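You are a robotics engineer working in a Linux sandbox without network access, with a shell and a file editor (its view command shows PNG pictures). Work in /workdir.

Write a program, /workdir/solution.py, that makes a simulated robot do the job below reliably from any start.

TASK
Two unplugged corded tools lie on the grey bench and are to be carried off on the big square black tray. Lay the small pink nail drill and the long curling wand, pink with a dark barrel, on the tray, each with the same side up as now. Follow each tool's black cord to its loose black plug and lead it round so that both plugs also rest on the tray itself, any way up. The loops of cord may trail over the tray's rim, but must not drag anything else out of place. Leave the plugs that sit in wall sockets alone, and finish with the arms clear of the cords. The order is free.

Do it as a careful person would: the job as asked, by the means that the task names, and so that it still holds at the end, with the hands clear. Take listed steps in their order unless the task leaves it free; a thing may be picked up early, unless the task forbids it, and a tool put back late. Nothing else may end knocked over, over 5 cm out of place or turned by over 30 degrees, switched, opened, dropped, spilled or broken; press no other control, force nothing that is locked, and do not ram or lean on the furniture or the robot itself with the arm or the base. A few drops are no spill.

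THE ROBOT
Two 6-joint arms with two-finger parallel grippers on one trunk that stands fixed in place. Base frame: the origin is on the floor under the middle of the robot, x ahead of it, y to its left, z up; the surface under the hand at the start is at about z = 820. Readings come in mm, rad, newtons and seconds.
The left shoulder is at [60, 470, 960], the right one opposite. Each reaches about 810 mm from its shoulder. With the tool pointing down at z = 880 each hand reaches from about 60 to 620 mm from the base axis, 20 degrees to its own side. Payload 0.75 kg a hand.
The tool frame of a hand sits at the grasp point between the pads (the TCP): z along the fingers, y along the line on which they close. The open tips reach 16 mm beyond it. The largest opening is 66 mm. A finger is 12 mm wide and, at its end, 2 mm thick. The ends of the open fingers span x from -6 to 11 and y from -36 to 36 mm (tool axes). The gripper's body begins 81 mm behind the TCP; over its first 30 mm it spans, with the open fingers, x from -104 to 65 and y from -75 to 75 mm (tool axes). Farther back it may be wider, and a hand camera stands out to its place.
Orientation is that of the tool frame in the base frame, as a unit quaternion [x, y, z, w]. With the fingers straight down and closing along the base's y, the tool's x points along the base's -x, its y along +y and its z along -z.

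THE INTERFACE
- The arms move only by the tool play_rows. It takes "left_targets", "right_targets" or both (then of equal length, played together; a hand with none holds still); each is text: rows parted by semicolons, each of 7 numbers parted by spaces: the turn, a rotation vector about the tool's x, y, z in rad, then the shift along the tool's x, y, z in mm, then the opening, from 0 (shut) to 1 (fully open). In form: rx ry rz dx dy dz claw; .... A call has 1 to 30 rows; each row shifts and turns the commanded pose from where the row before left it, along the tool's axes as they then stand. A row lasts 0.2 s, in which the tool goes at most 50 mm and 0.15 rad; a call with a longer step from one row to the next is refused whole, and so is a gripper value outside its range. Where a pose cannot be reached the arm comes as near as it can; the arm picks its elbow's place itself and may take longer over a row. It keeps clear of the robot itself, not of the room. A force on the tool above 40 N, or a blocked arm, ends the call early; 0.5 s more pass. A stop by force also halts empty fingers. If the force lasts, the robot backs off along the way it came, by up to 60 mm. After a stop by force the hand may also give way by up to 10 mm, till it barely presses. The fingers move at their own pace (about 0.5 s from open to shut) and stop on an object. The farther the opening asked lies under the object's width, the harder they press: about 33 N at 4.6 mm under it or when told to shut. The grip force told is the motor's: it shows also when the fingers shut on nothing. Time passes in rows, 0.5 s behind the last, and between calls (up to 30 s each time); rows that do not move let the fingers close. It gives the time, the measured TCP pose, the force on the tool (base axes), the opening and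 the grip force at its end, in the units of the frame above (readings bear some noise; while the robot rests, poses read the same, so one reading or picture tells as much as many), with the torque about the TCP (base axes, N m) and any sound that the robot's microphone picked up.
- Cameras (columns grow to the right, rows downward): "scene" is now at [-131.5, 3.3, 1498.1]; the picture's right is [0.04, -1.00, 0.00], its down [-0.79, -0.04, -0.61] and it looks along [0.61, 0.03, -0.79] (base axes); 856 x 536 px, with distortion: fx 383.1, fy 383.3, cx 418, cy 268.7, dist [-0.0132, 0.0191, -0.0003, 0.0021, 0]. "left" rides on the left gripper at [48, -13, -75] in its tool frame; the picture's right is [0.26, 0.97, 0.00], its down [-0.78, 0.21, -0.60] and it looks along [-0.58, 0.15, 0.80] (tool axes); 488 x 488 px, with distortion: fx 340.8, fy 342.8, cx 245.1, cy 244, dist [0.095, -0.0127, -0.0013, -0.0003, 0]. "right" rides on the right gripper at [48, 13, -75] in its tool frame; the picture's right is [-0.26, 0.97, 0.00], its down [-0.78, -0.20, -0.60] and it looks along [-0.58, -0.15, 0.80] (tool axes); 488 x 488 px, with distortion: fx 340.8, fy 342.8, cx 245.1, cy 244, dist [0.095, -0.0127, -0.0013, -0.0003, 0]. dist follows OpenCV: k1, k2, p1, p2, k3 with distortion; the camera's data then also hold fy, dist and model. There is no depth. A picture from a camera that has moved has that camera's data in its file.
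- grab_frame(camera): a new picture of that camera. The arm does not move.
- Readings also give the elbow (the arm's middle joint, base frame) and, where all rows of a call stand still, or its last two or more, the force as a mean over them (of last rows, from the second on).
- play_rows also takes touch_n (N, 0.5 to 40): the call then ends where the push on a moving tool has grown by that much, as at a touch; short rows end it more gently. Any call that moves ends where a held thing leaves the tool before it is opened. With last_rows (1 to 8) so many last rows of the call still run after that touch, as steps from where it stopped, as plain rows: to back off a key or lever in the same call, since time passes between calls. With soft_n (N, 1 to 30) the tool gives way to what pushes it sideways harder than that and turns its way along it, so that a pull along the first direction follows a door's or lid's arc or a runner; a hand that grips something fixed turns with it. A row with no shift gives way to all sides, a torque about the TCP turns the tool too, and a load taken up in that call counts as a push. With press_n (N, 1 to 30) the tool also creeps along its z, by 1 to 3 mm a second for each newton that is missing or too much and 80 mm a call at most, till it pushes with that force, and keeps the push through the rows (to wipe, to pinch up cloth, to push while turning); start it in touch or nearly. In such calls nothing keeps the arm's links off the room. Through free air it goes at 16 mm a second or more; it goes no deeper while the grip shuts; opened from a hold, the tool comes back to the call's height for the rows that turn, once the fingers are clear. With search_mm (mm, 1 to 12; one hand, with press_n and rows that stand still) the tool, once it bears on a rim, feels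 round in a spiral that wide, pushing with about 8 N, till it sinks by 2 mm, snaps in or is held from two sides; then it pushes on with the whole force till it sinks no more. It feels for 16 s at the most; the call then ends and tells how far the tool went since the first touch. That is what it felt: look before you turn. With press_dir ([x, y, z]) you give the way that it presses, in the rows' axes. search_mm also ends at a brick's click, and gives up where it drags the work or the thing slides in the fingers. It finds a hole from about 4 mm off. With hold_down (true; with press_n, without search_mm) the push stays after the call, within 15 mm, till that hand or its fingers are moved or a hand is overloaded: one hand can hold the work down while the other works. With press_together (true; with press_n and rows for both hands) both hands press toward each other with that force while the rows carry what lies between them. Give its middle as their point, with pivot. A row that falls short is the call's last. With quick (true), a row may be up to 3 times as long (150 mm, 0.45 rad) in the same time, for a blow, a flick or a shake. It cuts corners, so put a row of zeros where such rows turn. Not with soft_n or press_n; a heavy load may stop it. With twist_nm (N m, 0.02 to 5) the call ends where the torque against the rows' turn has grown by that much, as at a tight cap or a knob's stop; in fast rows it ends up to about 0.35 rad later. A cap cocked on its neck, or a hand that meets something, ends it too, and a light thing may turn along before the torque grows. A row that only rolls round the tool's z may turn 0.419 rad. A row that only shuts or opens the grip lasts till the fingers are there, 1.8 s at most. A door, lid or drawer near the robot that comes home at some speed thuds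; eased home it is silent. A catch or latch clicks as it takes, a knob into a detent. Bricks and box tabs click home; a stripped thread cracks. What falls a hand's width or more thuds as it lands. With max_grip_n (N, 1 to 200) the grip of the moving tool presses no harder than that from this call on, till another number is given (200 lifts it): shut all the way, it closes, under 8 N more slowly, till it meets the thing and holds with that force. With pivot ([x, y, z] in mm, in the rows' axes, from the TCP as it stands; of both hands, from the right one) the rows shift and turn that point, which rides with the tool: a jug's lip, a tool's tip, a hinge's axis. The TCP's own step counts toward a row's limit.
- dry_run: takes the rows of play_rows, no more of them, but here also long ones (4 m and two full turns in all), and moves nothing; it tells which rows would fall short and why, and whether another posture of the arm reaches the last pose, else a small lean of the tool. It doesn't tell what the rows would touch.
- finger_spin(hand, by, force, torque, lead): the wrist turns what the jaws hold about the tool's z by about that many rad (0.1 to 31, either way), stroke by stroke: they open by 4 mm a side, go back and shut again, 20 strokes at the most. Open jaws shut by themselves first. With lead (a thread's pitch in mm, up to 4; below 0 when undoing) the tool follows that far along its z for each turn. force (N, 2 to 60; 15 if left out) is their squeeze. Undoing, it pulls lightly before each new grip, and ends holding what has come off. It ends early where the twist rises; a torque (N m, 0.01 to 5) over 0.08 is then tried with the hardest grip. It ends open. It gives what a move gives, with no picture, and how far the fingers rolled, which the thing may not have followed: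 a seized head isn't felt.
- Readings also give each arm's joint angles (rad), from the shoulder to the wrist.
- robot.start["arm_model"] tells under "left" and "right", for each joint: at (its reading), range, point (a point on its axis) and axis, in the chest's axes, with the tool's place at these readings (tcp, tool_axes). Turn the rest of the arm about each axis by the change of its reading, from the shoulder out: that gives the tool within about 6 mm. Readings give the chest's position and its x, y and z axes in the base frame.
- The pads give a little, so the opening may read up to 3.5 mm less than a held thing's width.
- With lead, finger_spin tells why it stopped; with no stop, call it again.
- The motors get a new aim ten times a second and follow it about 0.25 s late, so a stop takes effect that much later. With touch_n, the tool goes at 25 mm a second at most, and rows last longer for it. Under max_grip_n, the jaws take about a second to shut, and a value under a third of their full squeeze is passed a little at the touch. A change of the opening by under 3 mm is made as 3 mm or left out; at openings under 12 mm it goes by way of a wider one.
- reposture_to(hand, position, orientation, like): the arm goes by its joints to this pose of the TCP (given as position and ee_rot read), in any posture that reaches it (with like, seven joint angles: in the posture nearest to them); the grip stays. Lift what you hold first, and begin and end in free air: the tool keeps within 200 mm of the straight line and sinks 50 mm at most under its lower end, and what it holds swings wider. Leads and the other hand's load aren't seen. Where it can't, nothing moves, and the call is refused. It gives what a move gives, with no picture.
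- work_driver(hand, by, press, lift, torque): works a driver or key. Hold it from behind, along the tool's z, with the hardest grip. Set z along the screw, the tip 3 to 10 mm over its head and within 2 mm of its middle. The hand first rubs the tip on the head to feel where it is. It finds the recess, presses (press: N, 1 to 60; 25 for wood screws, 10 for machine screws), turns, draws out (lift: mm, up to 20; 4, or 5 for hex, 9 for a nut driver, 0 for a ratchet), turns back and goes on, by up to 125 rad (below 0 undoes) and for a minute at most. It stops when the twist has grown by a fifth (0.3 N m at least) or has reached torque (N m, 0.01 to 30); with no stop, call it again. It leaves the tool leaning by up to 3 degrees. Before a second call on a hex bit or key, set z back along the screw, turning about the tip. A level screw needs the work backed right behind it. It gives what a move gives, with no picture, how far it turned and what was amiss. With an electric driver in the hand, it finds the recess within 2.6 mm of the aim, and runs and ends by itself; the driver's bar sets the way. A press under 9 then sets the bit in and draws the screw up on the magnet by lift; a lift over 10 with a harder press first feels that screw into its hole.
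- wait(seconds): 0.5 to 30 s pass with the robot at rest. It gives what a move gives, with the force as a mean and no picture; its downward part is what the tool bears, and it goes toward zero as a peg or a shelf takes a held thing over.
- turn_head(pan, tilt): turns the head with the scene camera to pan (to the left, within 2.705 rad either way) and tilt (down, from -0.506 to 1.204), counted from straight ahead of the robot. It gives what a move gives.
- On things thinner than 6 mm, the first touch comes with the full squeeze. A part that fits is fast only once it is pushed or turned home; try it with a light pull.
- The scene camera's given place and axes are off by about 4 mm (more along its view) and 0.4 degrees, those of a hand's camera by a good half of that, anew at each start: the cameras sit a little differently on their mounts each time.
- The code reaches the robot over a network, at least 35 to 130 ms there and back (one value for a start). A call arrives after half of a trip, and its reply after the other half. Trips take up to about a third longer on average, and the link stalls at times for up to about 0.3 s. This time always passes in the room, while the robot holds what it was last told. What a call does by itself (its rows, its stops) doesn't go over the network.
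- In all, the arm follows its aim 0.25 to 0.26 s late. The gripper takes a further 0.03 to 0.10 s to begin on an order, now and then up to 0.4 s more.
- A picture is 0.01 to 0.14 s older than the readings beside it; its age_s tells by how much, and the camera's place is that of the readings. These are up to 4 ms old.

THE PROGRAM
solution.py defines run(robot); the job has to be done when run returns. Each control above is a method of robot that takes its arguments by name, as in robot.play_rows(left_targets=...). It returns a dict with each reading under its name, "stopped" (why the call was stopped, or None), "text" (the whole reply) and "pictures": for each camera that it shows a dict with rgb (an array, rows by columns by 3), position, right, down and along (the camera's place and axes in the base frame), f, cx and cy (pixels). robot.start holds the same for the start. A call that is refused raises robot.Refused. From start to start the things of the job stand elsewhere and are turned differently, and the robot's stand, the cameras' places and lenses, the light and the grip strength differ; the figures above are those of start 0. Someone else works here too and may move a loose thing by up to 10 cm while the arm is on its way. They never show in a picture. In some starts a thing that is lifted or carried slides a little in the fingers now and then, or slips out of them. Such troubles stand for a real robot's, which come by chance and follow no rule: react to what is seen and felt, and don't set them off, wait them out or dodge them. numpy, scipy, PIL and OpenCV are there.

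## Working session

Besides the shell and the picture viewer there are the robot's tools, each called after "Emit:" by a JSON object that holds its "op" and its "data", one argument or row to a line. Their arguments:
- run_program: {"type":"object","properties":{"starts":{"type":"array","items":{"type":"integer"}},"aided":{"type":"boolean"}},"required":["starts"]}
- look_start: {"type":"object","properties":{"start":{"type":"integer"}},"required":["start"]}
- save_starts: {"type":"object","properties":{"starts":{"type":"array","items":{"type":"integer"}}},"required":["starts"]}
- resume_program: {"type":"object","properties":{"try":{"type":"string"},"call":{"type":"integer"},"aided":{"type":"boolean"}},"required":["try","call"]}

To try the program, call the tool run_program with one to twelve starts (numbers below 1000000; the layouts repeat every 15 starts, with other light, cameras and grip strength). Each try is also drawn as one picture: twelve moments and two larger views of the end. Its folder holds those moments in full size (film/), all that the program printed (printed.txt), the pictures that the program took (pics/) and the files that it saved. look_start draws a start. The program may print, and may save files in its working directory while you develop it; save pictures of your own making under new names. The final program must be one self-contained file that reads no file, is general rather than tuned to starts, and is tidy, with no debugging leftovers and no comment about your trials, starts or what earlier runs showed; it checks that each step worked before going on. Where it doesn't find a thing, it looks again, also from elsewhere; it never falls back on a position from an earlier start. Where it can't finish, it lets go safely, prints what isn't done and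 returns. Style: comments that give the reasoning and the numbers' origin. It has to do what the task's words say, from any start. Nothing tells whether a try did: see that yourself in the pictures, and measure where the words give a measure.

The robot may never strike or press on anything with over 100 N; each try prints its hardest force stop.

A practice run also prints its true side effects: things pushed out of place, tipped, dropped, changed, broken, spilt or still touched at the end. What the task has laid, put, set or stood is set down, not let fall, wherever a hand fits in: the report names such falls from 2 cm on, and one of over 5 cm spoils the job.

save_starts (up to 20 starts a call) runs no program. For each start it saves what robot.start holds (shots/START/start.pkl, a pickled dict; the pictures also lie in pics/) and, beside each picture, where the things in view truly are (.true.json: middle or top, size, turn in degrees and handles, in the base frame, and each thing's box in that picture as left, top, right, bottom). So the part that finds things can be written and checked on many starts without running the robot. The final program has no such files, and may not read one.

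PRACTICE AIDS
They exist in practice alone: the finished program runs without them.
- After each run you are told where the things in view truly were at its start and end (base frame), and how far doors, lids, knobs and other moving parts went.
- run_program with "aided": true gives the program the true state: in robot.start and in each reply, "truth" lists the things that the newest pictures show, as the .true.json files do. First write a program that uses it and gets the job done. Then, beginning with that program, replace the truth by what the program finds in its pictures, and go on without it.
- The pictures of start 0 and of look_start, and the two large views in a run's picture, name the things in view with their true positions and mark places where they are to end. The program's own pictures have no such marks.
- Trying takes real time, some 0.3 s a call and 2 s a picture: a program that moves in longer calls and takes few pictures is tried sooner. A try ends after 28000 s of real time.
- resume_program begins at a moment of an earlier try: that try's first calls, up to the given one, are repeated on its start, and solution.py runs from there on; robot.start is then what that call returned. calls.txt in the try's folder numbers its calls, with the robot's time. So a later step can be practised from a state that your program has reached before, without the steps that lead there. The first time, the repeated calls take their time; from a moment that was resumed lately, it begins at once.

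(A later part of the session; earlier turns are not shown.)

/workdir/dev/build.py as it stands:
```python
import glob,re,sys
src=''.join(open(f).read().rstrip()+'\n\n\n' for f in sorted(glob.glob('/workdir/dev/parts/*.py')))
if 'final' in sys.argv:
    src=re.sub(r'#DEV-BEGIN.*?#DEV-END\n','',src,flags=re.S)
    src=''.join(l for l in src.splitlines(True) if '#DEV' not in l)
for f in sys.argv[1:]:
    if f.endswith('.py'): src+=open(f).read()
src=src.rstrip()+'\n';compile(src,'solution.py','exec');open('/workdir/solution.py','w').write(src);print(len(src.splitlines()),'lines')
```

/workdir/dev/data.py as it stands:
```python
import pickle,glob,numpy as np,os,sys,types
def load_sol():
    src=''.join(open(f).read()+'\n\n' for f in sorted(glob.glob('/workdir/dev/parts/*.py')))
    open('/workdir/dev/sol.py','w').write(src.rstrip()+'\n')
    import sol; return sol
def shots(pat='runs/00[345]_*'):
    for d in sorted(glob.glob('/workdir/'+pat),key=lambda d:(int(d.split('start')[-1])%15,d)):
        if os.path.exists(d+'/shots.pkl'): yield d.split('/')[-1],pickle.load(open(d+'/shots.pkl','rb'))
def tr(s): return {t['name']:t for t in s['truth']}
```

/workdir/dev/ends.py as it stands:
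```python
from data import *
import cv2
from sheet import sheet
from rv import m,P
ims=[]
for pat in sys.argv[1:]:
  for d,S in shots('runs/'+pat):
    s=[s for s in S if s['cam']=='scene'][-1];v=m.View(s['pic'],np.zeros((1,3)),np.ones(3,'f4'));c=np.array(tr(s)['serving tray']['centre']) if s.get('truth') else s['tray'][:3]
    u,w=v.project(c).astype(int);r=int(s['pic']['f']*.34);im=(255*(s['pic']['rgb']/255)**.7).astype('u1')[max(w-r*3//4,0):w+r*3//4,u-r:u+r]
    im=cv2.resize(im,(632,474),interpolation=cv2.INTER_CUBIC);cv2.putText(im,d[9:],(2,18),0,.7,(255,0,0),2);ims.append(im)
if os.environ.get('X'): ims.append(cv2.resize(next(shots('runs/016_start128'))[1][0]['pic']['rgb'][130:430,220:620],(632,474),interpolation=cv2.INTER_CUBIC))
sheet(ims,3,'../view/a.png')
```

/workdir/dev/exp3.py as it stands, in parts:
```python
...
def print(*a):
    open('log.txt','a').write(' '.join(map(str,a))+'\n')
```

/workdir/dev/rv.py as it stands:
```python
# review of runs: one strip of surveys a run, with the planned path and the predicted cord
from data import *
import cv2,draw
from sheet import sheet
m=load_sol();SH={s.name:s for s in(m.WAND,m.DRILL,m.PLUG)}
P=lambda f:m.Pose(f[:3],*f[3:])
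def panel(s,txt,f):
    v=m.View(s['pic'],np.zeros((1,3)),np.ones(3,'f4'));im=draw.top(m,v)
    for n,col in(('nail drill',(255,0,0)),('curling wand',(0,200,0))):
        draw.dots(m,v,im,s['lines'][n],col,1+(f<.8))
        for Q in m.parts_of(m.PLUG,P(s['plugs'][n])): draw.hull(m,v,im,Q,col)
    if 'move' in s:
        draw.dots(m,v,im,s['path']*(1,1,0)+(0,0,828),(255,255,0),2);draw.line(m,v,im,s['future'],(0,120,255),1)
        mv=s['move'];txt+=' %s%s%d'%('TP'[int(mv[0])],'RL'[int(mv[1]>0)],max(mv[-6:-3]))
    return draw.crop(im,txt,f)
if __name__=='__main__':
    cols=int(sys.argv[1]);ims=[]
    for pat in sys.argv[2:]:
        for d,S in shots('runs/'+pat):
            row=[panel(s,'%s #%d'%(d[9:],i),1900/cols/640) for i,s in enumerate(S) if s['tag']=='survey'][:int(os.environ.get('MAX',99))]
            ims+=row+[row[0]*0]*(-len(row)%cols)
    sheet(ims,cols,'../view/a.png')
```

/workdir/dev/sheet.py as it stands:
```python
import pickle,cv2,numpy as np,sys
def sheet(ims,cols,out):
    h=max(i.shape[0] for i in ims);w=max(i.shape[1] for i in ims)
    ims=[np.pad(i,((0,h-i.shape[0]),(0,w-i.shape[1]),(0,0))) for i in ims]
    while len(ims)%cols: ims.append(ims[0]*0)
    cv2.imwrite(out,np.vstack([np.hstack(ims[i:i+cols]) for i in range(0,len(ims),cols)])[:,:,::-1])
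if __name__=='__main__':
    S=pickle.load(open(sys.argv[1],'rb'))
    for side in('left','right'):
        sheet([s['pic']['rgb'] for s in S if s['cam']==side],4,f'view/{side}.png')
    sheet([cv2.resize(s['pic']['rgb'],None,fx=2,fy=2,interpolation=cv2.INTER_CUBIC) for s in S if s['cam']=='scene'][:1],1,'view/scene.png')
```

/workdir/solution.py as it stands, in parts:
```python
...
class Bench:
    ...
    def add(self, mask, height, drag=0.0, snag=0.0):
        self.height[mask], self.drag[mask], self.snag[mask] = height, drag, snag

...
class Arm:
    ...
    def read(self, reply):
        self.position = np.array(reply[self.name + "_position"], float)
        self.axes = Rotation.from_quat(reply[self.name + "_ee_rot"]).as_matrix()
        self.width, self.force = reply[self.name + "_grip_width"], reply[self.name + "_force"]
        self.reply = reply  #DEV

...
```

Emit:
{"op": "run_program", "data": {
  "starts": [211,212,216,219,222,244]
}}

```text
start 211: the program ran to its end; ended at 238 s after 75 calls; force stops 0; side effects: none; picture: runs/037_start211/film.png
truly, at the start (base frame, mm): nail drill middle [390.0, 294.0, 834.0], turned -101.0 degrees; serving tray middle [420.0, 0.0, 827.0], turned 0.0 degrees; curling wand middle [516.0, -247.0, 841.0], turned -101.0 degrees; curling wand plug middle [251.0, -285.0, 841.0], turned -10.0 degrees; nail drill plug middle [477.0, 198.0, 841.0], turned -130.0 degrees; nail drill bit middle [371.0, 199.0, 834.0], turned to -0.0 degrees (shut 0.0, open 360.0); nail drill switch middle [390.0, 298.0, 851.0], turned to -12.0 degrees (shut -12.0, open 12.0); colour mixer paddle middle [662.0, 155.0, 1083.0], turned to 0.0 degrees (shut 0.0, open 360.0); curling wand switch middle [584.0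, -259.0, 865.0], turned to -12.0 degrees (shut -12.0, open 12.0); colour mixer switch middle [604.0, 93.0, 841.0], turned to -12.0 degrees (shut -12.0, open 12.0); curling wand cord middle [417.0, -390.0, 829.0]; nail drill cord middle [580.0, 362.0, 826.0]; red tint pump middle [762.0, -85.0, 1023.0], slid to -0.0 (shut 0.0, open 14.0); colour scale tare button middle [504.0, -480.0, 839.0], slid to -0.0 (shut 0.0, open 2.0); colour scale middle [590.0, -425.0, 829.0], turned -90.0 degrees
truly, at the end (base frame, mm): nail drill middle [472.0, -34.0, 838.0], turned -110.0 degrees; serving tray middle [419.0, 1.0, 827.0], turned 0.0 degrees; curling wand middle [398.0, 28.0, 845.0], turned -53.0 degrees; curling wand plug middle [379.0, -88.0, 845.0], turned -32.0 degrees; nail drill plug middle [365.0, 78.0, 845.0], turned -167.0 degrees; sectioning clip lever middle [480.0, 495.0, 832.0], turned to -0.0 degrees (shut 0.0, open 30.0); colour scale tare button middle [504.0, -480.0, 839.0], slid to -0.0 (shut 0.0, open 2.0); sectioning clip middle [480.0, 495.0, 821.0], turned -93.0 degrees; sectioning clip lever middle [508.0, 495.0, 832.0], turned to -0.0 degrees (shut 0.0, open 30.0); sectioning clip middle [508.0, 495.0, 821.0], turned -91.0 degrees; sectioning clip lever middle [480.0, 605.0, 832.0], turned to -0.0 degrees (shut 0.0, open 30.0); sectioning clip middle [480.0, 605.0, 821.0], turned -92.0 degrees; sectioning clip lever middle [508.0, 605.0, 832.0], turned to -0.0 degrees (shut 0.0, open 30.0); sectioning clip middle [508.0, 605.0, 821.0], turned -85.0 degrees; colour scale middle [590.0, -425.0, 829.0], turned -90.0 degrees; processing lamp middle [680.0, -685.0, 976.0], turned -90.0 degrees
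truly, parts that move: nail drill bit turns from 0 (shut) to 360 (open) degrees: -0 at the start, -0 to -0 on the way, 0 at the end; nail drill switch turns from -12 (shut) to 12 (open) degrees: -12 at the start, -12 to -12 on the way, -12 at the end; colour mixer paddle turns from 0 (shut) to 360 (open) degrees: 0 at the start, 0 to 0 on the way, 0 at the end; curling wand switch turns from -12 (shut) to 12 (open) degrees: -12 at the start, -12 to -12 on the way, -12 at the end; colour mixer switch turns from -12 (shut) to 12 (open) degrees: -12 at the start, -12 to -12 on the way, -12 at the end; red tint pump slides from 0 (shut) to 14 (open) mm: -0 at the start, -0 to -0 on the way, -0 at the end; colour scale tare button slides from 0 (shut) to 2 (open) mm: -0 at the start, -0 to -0 on the way, -0 at the end; sectioning clip lever turns from 0 (shut) to 30 (open) degrees: -0 at the start, -0 to -0 on the way, -0 at the end
Both tools and both plugs lie on the tray.

start 212: the program ran to its end; ended at 226 s after 72 calls; force stops 0; side effects: none; picture: runs/037_start212/film.png
truly, at the start (base frame, mm): nail drill middle [296.0, 354.0, 834.0], turned 163.0 degrees; serving tray middle [389.0, 96.0, 827.0], turned 102.0 degrees; curling wand middle [363.0, -347.0, 841.0], turned 162.0 degrees; curling wand plug middle [222.0, -385.0, 841.0], turned -50.0 degrees; nail drill plug middle [598.0, 341.0, 841.0], turned 130.0 degrees; nail drill switch middle [300.0, 353.0, 851.0], turned to -12.0 degrees (shut -12.0, open 12.0); curling wand switch middle [342.0, -413.0, 865.0], turned to -12.0 degrees (shut -12.0, open 12.0); nail drill bit middle [203.0, 382.0, 834.0], turned to 0.0 degrees (shut 0.0, open 360.0); nail drill cord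 middle [554.0, 224.0, 837.0]; colour mixer paddle middle [662.0, 205.0, 1083.0], turned to 0.0 degrees (shut 0.0, open 360.0); colour mixer switch middle [604.0, 143.0, 841.0], turned to -12.0 degrees (shut -12.0, open 12.0)
truly, at the end (base frame, mm): nail drill middle [430.0, 134.0, 841.0], turned 168.0 degrees; serving tray middle [389.0, 96.0, 827.0], turned 102.0 degrees; curling wand middle [376.0, 88.0, 845.0], turned -121.0 degrees; curling wand plug middle [360.0, -2.0, 842.0], turned 47.0 degrees; nail drill plug middle [455.0, 198.0, 845.0], turned -154.0 degrees; sectioning clip lever middle [480.0, 545.0, 832.0], turned to -0.0 degrees (shut 0.0, open 30.0); colour scale tare button middle [504.0, -430.0, 839.0], slid to -0.0 (shut 0.0, open 2.0); sectioning clip middle [480.0, 545.0, 821.0], turned -93.0 degrees; sectioning clip lever middle [508.0, 545.0, 832.0], turned to -0.0 degrees (shut 0.0, open 30.0); sectioning clip middle [508.0, 545.0, 821.0], turned -91.0 degrees; sectioning clip lever middle [480.0, 655.0, 832.0], turned to -0.0 degrees (shut 0.0, open 30.0); sectioning clip middle [480.0, 655.0, 821.0], turned -92.0 degrees; sectioning clip lever middle [508.0, 655.0, 832.0], turned to -0.0 degrees (shut 0.0, open 30.0); sectioning clip middle [508.0, 655.0, 821.0], turned -85.0 degrees; colour scale middle [590.0, -375.0, 829.0], turned -90.0 degrees; processing lamp middle [680.0, -635.0, 976.0], turned -90.0 degrees
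truly, parts that move: nail drill switch turns from -12 (shut) to 12 (open) degrees: -12 at the start, -12 to -12 on the way, -12 at the end; curling wand switch turns from -12 (shut) to 12 (open) degrees: -12 at the start, -12 to -12 on the way, -12 at the end; nail drill bit turns from 0 (shut) to 360 (open) degrees: 0 at the start, 0 to 0 on the way, -0 at the end; colour mixer paddle turns from 0 (shut) to 360 (open) degrees: 0 at the start, 0 to 0 on the way, 0 at the end; colour mixer switch turns from -12 (shut) to 12 (open) degrees: -12 at the start, -12 to -12 on the way, -12 at the end; sectioning clip lever turns from 0 (shut) to 30 (open) degrees: -0 at the start, -0 to -0 on the way, -0 at the end; sectioning clip lever turns from 0 (shut) to 30 (open) degrees: -0 at the start, -0 to -0 on the way, -0 at the end; sectioning clip lever turns from 0 (shut) to 30 (open) degrees: -0 at the start, -0 to -0 on the way, -0 at the end
Both tools and both plugs lie on the tray.

start 216: the program ran to its end; ended at 226 s after 72 calls; force stops 0; side effects: none; picture: runs/037_start216/film.png
truly, at the start (base frame, mm): nail drill middle [399.0, 325.0, 834.0], turned -158.0 degrees; serving tray middle [363.0, 46.0, 827.0], turned -88.0 degrees; curling wand middle [494.0, -230.0, 841.0], turned 93.0 degrees; curling wand plug middle [454.0, -403.0, 841.0], turned 27.0 degrees; nail drill plug middle [654.0, 386.0, 841.0], turned 94.0 degrees; curling wand switch middle [425.0, -234.0, 865.0], turned to -12.0 degrees (shut -12.0, open 12.0); nail drill bit middle [308.0, 289.0, 834.0], turned to -0.0 degrees (shut 0.0, open 360.0); nail drill switch middle [402.0, 327.0, 851.0], turned to -12.0 degrees (shut -12.0, open 12.0); curling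 wand cord middle [296.0, -388.0, 818.0]; colour mixer paddle middle [712.0, 205.0, 1083.0], turned to 0.0 degrees (shut 0.0, open 360.0); colour mixer switch middle [654.0, 143.0, 841.0], turned to -12.0 degrees (shut -12.0, open 12.0)
truly, at the end (base frame, mm): nail drill middle [271.0, 51.0, 839.0], turned -99.0 degrees; serving tray middle [363.0, 46.0, 827.0], turned -88.0 degrees; curling wand middle [392.0, 43.0, 845.0], turned 147.0 degrees; curling wand plug middle [425.0, -43.0, 845.0], turned 167.0 degrees; nail drill plug middle [370.0, 132.0, 845.0], turned 178.0 degrees; sectioning clip lever middle [530.0, 545.0, 832.0], turned to -0.0 degrees (shut 0.0, open 30.0); colour scale tare button middle [554.0, -430.0, 839.0], slid to -0.0 (shut 0.0, open 2.0); sectioning clip middle [530.0, 545.0, 821.0], turned -93.0 degrees; sectioning clip lever middle [558.0, 545.0, 832.0], turned to -0.0 degrees (shut 0.0, open 30.0); sectioning clip middle [558.0, 545.0, 821.0], turned -91.0 degrees; sectioning clip lever middle [530.0, 655.0, 832.0], turned to -0.0 degrees (shut 0.0, open 30.0); sectioning clip middle [530.0, 655.0, 821.0], turned -92.0 degrees; sectioning clip lever middle [558.0, 655.0, 832.0], turned to -0.0 degrees (shut 0.0, open 30.0); sectioning clip middle [558.0, 655.0, 821.0], turned -85.0 degrees; colour scale middle [640.0, -375.0, 829.0], turned -90.0 degrees
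truly, parts that move: curling wand switch turns from -12 (shut) to 12 (open) degrees: -12 at the start, -12 to -12 on the way, -12 at the end; nail drill bit turns from 0 (shut) to 360 (open) degrees: -0 at the start, -0 to -0 on the way, -0 at the end; nail drill switch turns from -12 (shut) to 12 (open) degrees: -12 at the start, -12 to -12 on the way, -12 at the end; colour mixer paddle turns from 0 (shut) to 360 (open) degrees: 0 at the start, 0 to 0 on the way, 0 at the end; colour mixer switch turns from -12 (shut) to 12 (open) degrees: -12 at the start, -12 to -12 on the way, -12 at the end; sectioning clip lever turns from 0 (shut) to 30 (open) degrees: -0 at the start, -0 to -0 on the way, -0 at the end; sectioning clip lever turns from 0 (shut) to 30 (open) degrees: -0 at the start, -0 to -0 on the way, -0 at the end; sectioning clip lever turns from 0 (shut) to 30 (open) degrees: -0 at the start, -0 to -0 on the way, -0 at the end
Both tools and both plugs lie on the tray.

start 219: the program ran to its end; ended at 318 s after 92 calls; force stops 0; side effects: none; picture: runs/037_start219/film.png
truly, at the start (base frame, mm): nail drill middle [290.0, 179.0, 834.0], turned 150.0 degrees; serving tray middle [420.0, -50.0, 827.0], turned 0.0 degrees; curling wand middle [416.0, -298.0, 841.0], turned -103.0 degrees; curling wand plug middle [269.0, -442.0, 841.0], turned -141.0 degrees; nail drill plug middle [457.0, 213.0, 841.0], turned -146.0 degrees; nail drill switch middle [294.0, 178.0, 851.0], turned to -12.0 degrees (shut -12.0, open 12.0); curling wand switch middle [484.0, -314.0, 865.0], turned to -12.0 degrees (shut -12.0, open 12.0); nail drill bit middle [206.0, 228.0, 834.0], turned to 0.0 degrees (shut 0.0, open 360.0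); nail drill cord middle [242.0, 217.0, 800.0]; colour mixer switch middle [604.0, 43.0, 841.0], turned to -12.0 degrees (shut -12.0, open 12.0); colour mixer paddle middle [662.0, 105.0, 1083.0], turned to 0.0 degrees (shut 0.0, open 360.0); curling wand cord middle [451.0, -465.0, 834.0]; colour scale tare button middle [504.0, -530.0, 839.0], slid to -0.0 (shut 0.0, open 2.0); colour scale middle [590.0, -475.0, 829.0], turned -90.0 degrees; sectioning clip lever middle [480.0, 445.0, 832.0], turned to -0.0 degrees (shut 0.0, open 30.0); developer pump middle [762.0, -295.0, 1023.0], slid to -0.0 (shut 0.0, open 14.0)
truly, at the end (base frame, mm): nail drill middle [320.0, -83.0, 838.0], turned 101.0 degrees; serving tray middle [416.0, -44.0, 827.0], turned -2.0 degrees; curling wand middle [429.0, -44.0, 845.0], turned -140.0 degrees; curling wand plug middle [346.0, -4.0, 845.0], turned -179.0 degrees; nail drill plug middle [476.0, 46.0, 845.0], turned 135.0 degrees; sectioning clip lever middle [480.0, 445.0, 832.0], turned to -0.0 degrees (shut 0.0, open 30.0); sectioning clip middle [480.0, 445.0, 821.0], turned -93.0 degrees; sectioning clip lever middle [480.0, 555.0, 832.0], turned to -0.0 degrees (shut 0.0, open 30.0); sectioning clip lever middle [508.0, 445.0, 832.0], turned to -0.0 degrees (shut 0.0, open 30.0); colour scale tare button middle [504.0, -530.0, 839.0], slid to -0.0 (shut 0.0, open 2.0); sectioning clip middle [480.0, 555.0, 821.0], turned -92.0 degrees; sectioning clip middle [508.0, 445.0, 821.0], turned -91.0 degrees; sectioning clip lever middle [508.0, 555.0, 832.0], turned to -0.0 degrees (shut 0.0, open 30.0); sectioning clip middle [508.0, 555.0, 821.0], turned -85.0 degrees; colour scale middle [590.0, -475.0, 829.0], turned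 -90.0 degrees; curling wand cord middle [400.0, -161.0, 843.0]
truly, parts that move: nail drill switch turns from -12 (shut) to 12 (open) degrees: -12 at the start, -12 to -12 on the way, -12 at the end; curling wand switch turns from -12 (shut) to 12 (open) degrees: -12 at the start, -12 to -12 on the way, -12 at the end; nail drill bit turns from 0 (shut) to 360 (open) degrees: 0 at the start, 0 to 0 on the way, -0 at the end; colour mixer switch turns from -12 (shut) to 12 (open) degrees: -12 at the start, -12 to -12 on the way, -12 at the end; colour mixer paddle turns from 0 (shut) to 360 (open) degrees: 0 at the start, 0 to 0 on the way, 0 at the end; colour scale tare button slides from 0 (shut) to 2 (open) mm: -0 at the start, -0 to -0 on the way, -0 at the end; sectioning clip lever turns from 0 (shut) to 30 (open) degrees: -0 at the start, -0 to -0 on the way, -0 at the end; developer pump slides from 0 (shut) to 14 (open) mm: -0 at the start, -0 to -0 on the way, -0 at the end
Both tools and both plugs lie on the tray.

start 222: the program ran to its end; ended at 344 s after 113 calls; force stops 0; side effects: none; picture: runs/037_start222/film.png
truly, at the start (base frame, mm): nail drill middle [430.0, 249.0, 834.0], turned 4.0 degrees; serving tray middle [470.0, 50.0, 827.0], turned 0.0 degrees; curling wand middle [376.0, -188.0, 843.0], turned 85.0 degrees; curling wand plug middle [269.0, -314.0, 841.0], turned 101.0 degrees; nail drill plug middle [489.0, 471.0, 839.0], turned 17.0 degrees; curling wand switch middle [304.0, -181.0, 860.0], turned to -12.0 degrees (shut -12.0, open 12.0); nail drill switch middle [426.0, 248.0, 851.0], turned to -12.0 degrees (shut -12.0, open 12.0); nail drill bit middle [527.0, 256.0, 834.0], turned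 to 0.0 degrees (shut 0.0, open 360.0); curling wand cord middle [231.0, -298.0, 754.0]; nail drill cord middle [554.0, 385.0, 842.0]; colour mixer paddle middle [712.0, 205.0, 1083.0], turned to 0.0 degrees (shut 0.0, open 360.0); colour mixer switch middle [654.0, 143.0, 841.0], turned to -12.0 degrees (shut -12.0, open 12.0); colour scale tare button middle [554.0, -430.0, 839.0], slid to -0.0 (shut 0.0, open 2.0)
truly, at the end (base frame, mm): nail drill middle [477.0, 128.0, 838.0], turned 31.0 degrees; serving tray middle [470.0, 50.0, 827.0], turned 0.0 degrees; curling wand middle [465.0, 41.0, 845.0], turned 127.0 degrees; curling wand plug middle [483.0, -43.0, 846.0], turned 142.0 degrees; nail drill plug middle [362.0, 151.0, 845.0], turned 106.0 degrees; sectioning clip lever middle [530.0, 545.0, 832.0], turned to -0.0 degrees (shut 0.0, open 30.0); nail drill cord middle [447.0, 270.0, 843.0]; colour scale tare button middle [554.0, -430.0, 839.0], slid to -0.0 (shut 0.0, open 2.0); sectioning clip middle [530.0, 545.0, 821.0], turned -93.0 degrees; sectioning clip lever middle [558.0, 545.0, 832.0], turned to -0.0 degrees (shut 0.0, open 30.0); sectioning clip middle [558.0, 545.0, 821.0], turned -91.0 degrees; sectioning clip lever middle [530.0, 655.0, 832.0], turned to -0.0 degrees (shut 0.0, open 30.0); sectioning clip middle [530.0, 655.0, 821.0], turned -92.0 degrees; sectioning clip lever middle [558.0, 655.0, 832.0], turned to -0.0 degrees (shut 0.0, open 30.0); sectioning clip middle [558.0, 655.0, 821.0], turned -85.0 degrees; colour scale middle [640.0, -375.0, 829.0], turned -90.0 degrees
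truly, parts that move: curling wand switch turns from -12 (shut) to 12 (open) degrees: -12 at the start, -12 to -12 on the way, -12 at the end; nail drill switch turns from -12 (shut) to 12 (open) degrees: -12 at the start, -12 to -12 on the way, -12 at the end; nail drill bit turns from 0 (shut) to 360 (open) degrees: 0 at the start, 0 to 0 on the way, 0 at the end; colour mixer paddle turns from 0 (shut) to 360 (open) degrees: 0 at the start, 0 to 0 on the way, 0 at the end; colour mixer switch turns from -12 (shut) to 12 (open) degrees: -12 at the start, -12 to -12 on the way, -12 at the end; colour scale tare button slides from 0 (shut) to 2 (open) mm: -0 at the start, -0 to -0 on the way, -0 at the end; sectioning clip lever turns from 0 (shut) to 30 (open) degrees: -0 at the start, -0 to -0 on the way, -0 at the end; sectioning clip lever turns from 0 (shut) to 30 (open) degrees: -0 at the start, -0 to -0 on the way, -0 at the end
Both tools and both plugs lie on the tray.

start 244: the program ran to its end; ended at 460 s after 207 calls; force stops 0; side effects: none; picture: runs/037_start244/film.png
truly, at the start (base frame, mm): nail drill middle [444.0, 230.0, 834.0], turned -18.0 degrees; serving tray middle [418.0, -17.0, 827.0], turned 171.0 degrees; curling wand middle [566.0, -336.0, 841.0], turned 88.0 degrees; curling wand plug middle [355.0, -335.0, 841.0], turned -47.0 degrees; nail drill plug middle [611.0, 242.0, 841.0], turned -133.0 degrees; curling wand cord middle [331.0, -199.0, 838.0]; nail drill switch middle [441.0, 230.0, 851.0], turned to -12.0 degrees (shut -12.0, open 12.0); curling wand switch middle [497.0, -334.0, 865.0], turned to -12.0 degrees (shut -12.0, open 12.0); nail drill bit middle [537.0, 199.0, 834.0], turned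 to -0.0 degrees (shut 0.0, open 360.0); colour mixer paddle middle [712.0, 105.0, 1083.0], turned to 0.0 degrees (shut 0.0, open 360.0); colour mixer switch middle [654.0, 43.0, 841.0], turned to -12.0 degrees (shut -12.0, open 12.0); nail drill cord middle [475.0, 440.0, 827.0]; sectioning clip lever middle [530.0, 445.0, 832.0], turned to -0.0 degrees (shut 0.0, open 30.0); sectioning clip middle [530.0, 445.0, 821.0], turned -93.0 degrees; sectioning clip lever middle [558.0, 445.0, 832.0], turned to -0.0 degrees (shut 0.0, open 30.0)
truly, at the end (base frame, mm): nail drill middle [461.0, 45.0, 838.0], turned -39.0 degrees; serving tray middle [418.0, -17.0, 827.0], turned 172.0 degrees; curling wand middle [415.0, -9.0, 845.0], turned -146.0 degrees; curling wand plug middle [330.0, -81.0, 844.0], turned 129.0 degrees; nail drill plug middle [339.0, -10.0, 845.0], turned 180.0 degrees; sectioning clip lever middle [530.0, 445.0, 832.0], turned to -0.0 degrees (shut 0.0, open 30.0); colour scale tare button middle [554.0, -530.0, 839.0], slid to -0.0 (shut 0.0, open 2.0); sectioning clip lever middle [524.0, 569.0, 832.0], turned to -0.0 degrees (shut 0.0, open 30.0); sectioning clip middle [530.0, 445.0, 821.0], turned -93.0 degrees; sectioning clip middle [524.0, 570.0, 821.0], turned -91.0 degrees; sectioning clip lever middle [558.0, 445.0, 832.0], turned to -0.0 degrees (shut 0.0, open 30.0); sectioning clip middle [558.0, 445.0, 821.0], turned -91.0 degrees; sectioning clip lever middle [565.0, 563.0, 832.0], turned to -0.0 degrees (shut 0.0, open 30.0); sectioning clip middle [565.0, 564.0, 821.0], turned -85.0 degrees; curling wand cord middle [358.0, -182.0, 840.0]; nail drill cord middle [444.0, 204.0, 834.0]
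truly, parts that move: nail drill switch turns from -12 (shut) to 12 (open) degrees: -12 at the start, -12 to -12 on the way, -12 at the end; curling wand switch turns from -12 (shut) to 12 (open) degrees: -12 at the start, -12 to -12 on the way, -12 at the end; nail drill bit turns from 0 (shut) to 360 (open) degrees: -0 at the start, -0 to -0 on the way, 0 at the end; colour mixer paddle turns from 0 (shut) to 360 (open) degrees: 0 at the start, 0 to 0 on the way, 0 at the end; colour mixer switch turns from -12 (shut) to 12 (open) degrees: -12 at the start, -12 to -12 on the way, -12 at the end; sectioning clip lever turns from 0 (shut) to 30 (open) degrees: -0 at the start, -0 to -0 on the way, -0 at the end; sectioning clip lever turns from 0 (shut) to 30 (open) degrees: -0 at the start, -0 to -0 on the way, -0 at the end; sectioning clip lever turns from 0 (shut) to 30 (open) degrees: -0 at the start, -0 to -0 on the way, -0 at the end
Both tools and both plugs lie on the tray.
```

```bash
cd /workdir/dev && python ends.py '037*'; grep -h "roll\|STOP\|NO GRASP" ../runs/037_start212/log.txt | tail -4; grep -c STOP ../runs/037*/log.txt; grep -h "SURVEY\|STOP\|NO GRASP\|^PLAN" ../runs/037_start219/log.txt ../runs/037_start222/log.txt | cut -c1-120
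```

```text
roll curling wand [-2. -6.] [0.1  0.18]
roll nail drill [4. 2.] [0.2 0.2]
roll curling wand [-3. -6.] [0.09 0.17]
roll nail drill [ 9. 16.] [0.17 0.11]
../runs/037_start211/log.txt:0
../runs/037_start212/log.txt:0
../runs/037_start216/log.txt:0
../runs/037_start219/log.txt:2
../runs/037_start222/log.txt:2
../runs/037_start244/log.txt:0
SURVEY 0 ('curl', 0, 0, 248) ('nail', 0, 0, 92)
PLAN curling wand 8.61 
SURVEY 6 ('curl', 0, 1, 356) ('nail', 0, 0, 92)
PLAN curling wand 6.37 
STOP
STOPPED
SURVEY 9 ('curl', 0, 1, 348) ('nail', 0, 0, 92)
PLAN curling wand 2.33 
SURVEY 13 ('curl', 1, 1, 300) ('nail', 0, 0, 92)
PLAN nail drill 10.27 
SURVEY 17 ('curl', 1, 1, 288) ('nail', 1, 0, 152)
PLAN nail drill 5.52 
NO GRASP
SURVEY 19 ('curl', 1, 1, 288) ('nail', 1, 0, 164)
PLAN nail drill 4.93 
SURVEY 23 ('curl', 1, 1, 288) ('nail', 1, 1, 208)
SURVEY 0 ('curl', 0, 0, 76) ('nail', 0, 0, 352)
PLAN curling wand 7.57 
SURVEY 6 ('curl', 0, 0, 128) ('nail', 0, 0, 352)
PLAN curling wand 4.45 
SURVEY 10 ('curl', 1, 0, 168) ('nail', 0, 0, 352)
PLAN curling wand 1.98 
NO GRASP
SURVEY 12 ('curl', 1, 0, 168) ('nail', 0, 0, 352)
PLAN curling wand 1.99 
SURVEY 16 ('curl', 1, 1, 244) ('nail', 0, 0, 352)
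PLAN nail drill 6.99 
STOP
STOPPED
SURVEY 19 ('curl', 1, 1, 236) ('nail', 0, 0, 348)
PLAN nail drill 5.34 
SURVEY 23 ('curl', 1, 1, 236) ('nail', 1, 0, 416)
PLAN nail drill 3.20 
NO GRASP
SURVEY 25 ('curl', 1, 1, 236) ('nail', 1, 0, 416)
PLAN nail drill 4.19 
SURVEY 29 ('curl', 1, 1, 236) ('nail', 1, 1, 376)
```

View /workdir/view/a.png

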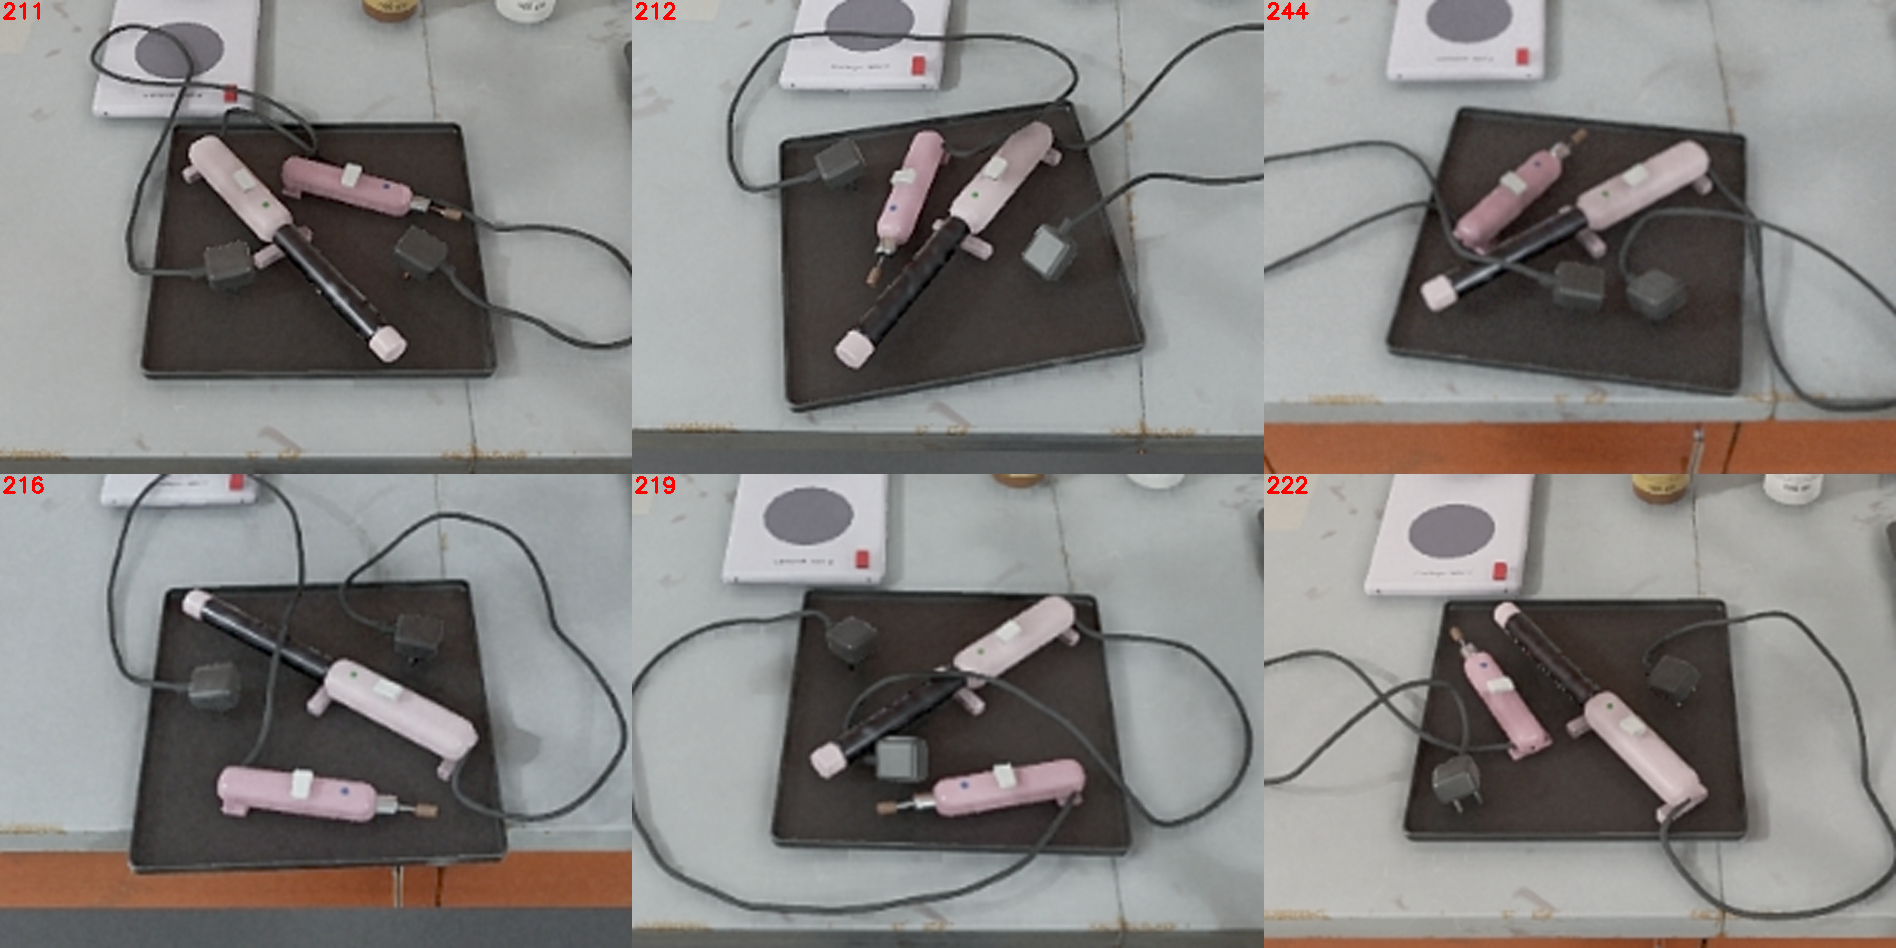

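```bash
cd /workdir/dev && grep -h -B1 "^STOP$" ../runs/037*/log.txt | cut -c1-260; cp -r parts parts_bak19; python build.py final && cd .. && awk 'length>120{print FILENAME": "FNR": "length}' solution.py; grep -n "note(\|DEV\|pickle\|open(\|truth\|SHOTS\|keep_\|print(" solution.py; python -m pyflakes solution.py 2>&1 | head; python - <<'E'
import ast,re,collections
src=open('/workdir/solution.py').read();t=ast.parse(src)
names=set()
for n in ast.walk(t):
    if isinstance(n,(ast.FunctionDef,ast.ClassDef)): names.add(n.name)
    if isinstance(n,ast.Name) and isinstance(n.ctx,ast.Store): names.add(n.id)
    if isinstance(n,ast.Attribute) and isinstance(n.ctx,ast.Store): names.add(n.attr)
    if isinstance(n,ast.arg): names.add(n.arg)
loads=collections.Counter()
for n in ast.walk(t):
    if isinstance(n,ast.Name) and isinstance(n.ctx,ast.Load): loads[n.id]+=1
    if isinstance(n,ast.Attribute) and isinstance(n.ctx,ast.Load): loads[n.attr]+=1
print([n for n in names if not loads[n]])
for f in ast.walk(t):
    if isinstance(f,ast.FunctionDef):
        st={n.id for n in ast.walk(f) if isinstance(n,ast.Name) and isinstance(n.ctx,ast.Store)}|{a.arg for a in f.args.args}
        ld={n.id for n in ast.walk(f) if isinstance(n,ast.Name) and isinstance(n.ctx,ast.Load)}
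        if st-ld-{'_','self'}: print(f.name,st-ld-{'_','self'})
E
grep -n -i "start \|starts\|trial\|tried\|run \|runs \|earlier\|practice" solution.py | grep '#\|"""' | head -30
```

```text
    right 115.10 [461. -85. 895.] [ -11.4 -212.4    1.5] F [-4.1, -2.1, -1.6] w 0.00 q [ 0.42  0.36  0.    1.63 -0.    1.19 -2.37] stopped in row 5 (right hand): the held thing left the tool; the commanded pose is now the measured one
STOP
--
    left 210.70 [398. 154. 889.] [ 4.1 79.8  9.7] F [2.3, -2.0, -0.2] w 0.00 q [ 0.65  0.25  0.    1.81 -0.11  1.   -2.24] stopped in row 5 (left hand): the held thing left the tool; the commanded pose is now the measured one
STOP
2284 lines
1438:        # The model's cord passes through itself and its tool. In truth, what was moved last
2284:    print("Not done: " + "; ".join(undone) if undone else "Both tools and both plugs lie on the tray.")
python3.13: No module named pyflakes
['_']
613:        """(cost, line) of the best cord that runs into a plug seen at this place, and
756:        """Whether this tool's cord runs across the other tool, over it or under it."""
912:        """One cord, at ease as it runs through these points, the last being the plug's middle."""
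1219:# start and at the goal; the goal; the heights over the start, midway and over the goal; the
1228:HOPELESS = 60.0     # no plan that costs as much is tried
1655:# A clip that a cord runs through would be carried off. It is slid off that cord and laid
1673:    """Where along a clip a cord crosses it, whether it runs through the clip rather than
1901:        a cord or two, it is first tried again, shifted by each of `dodges`. Returns whether it lies flat."""
1929:                    # Rising, the hand runs true to its aim, so that is set to where it is.
```

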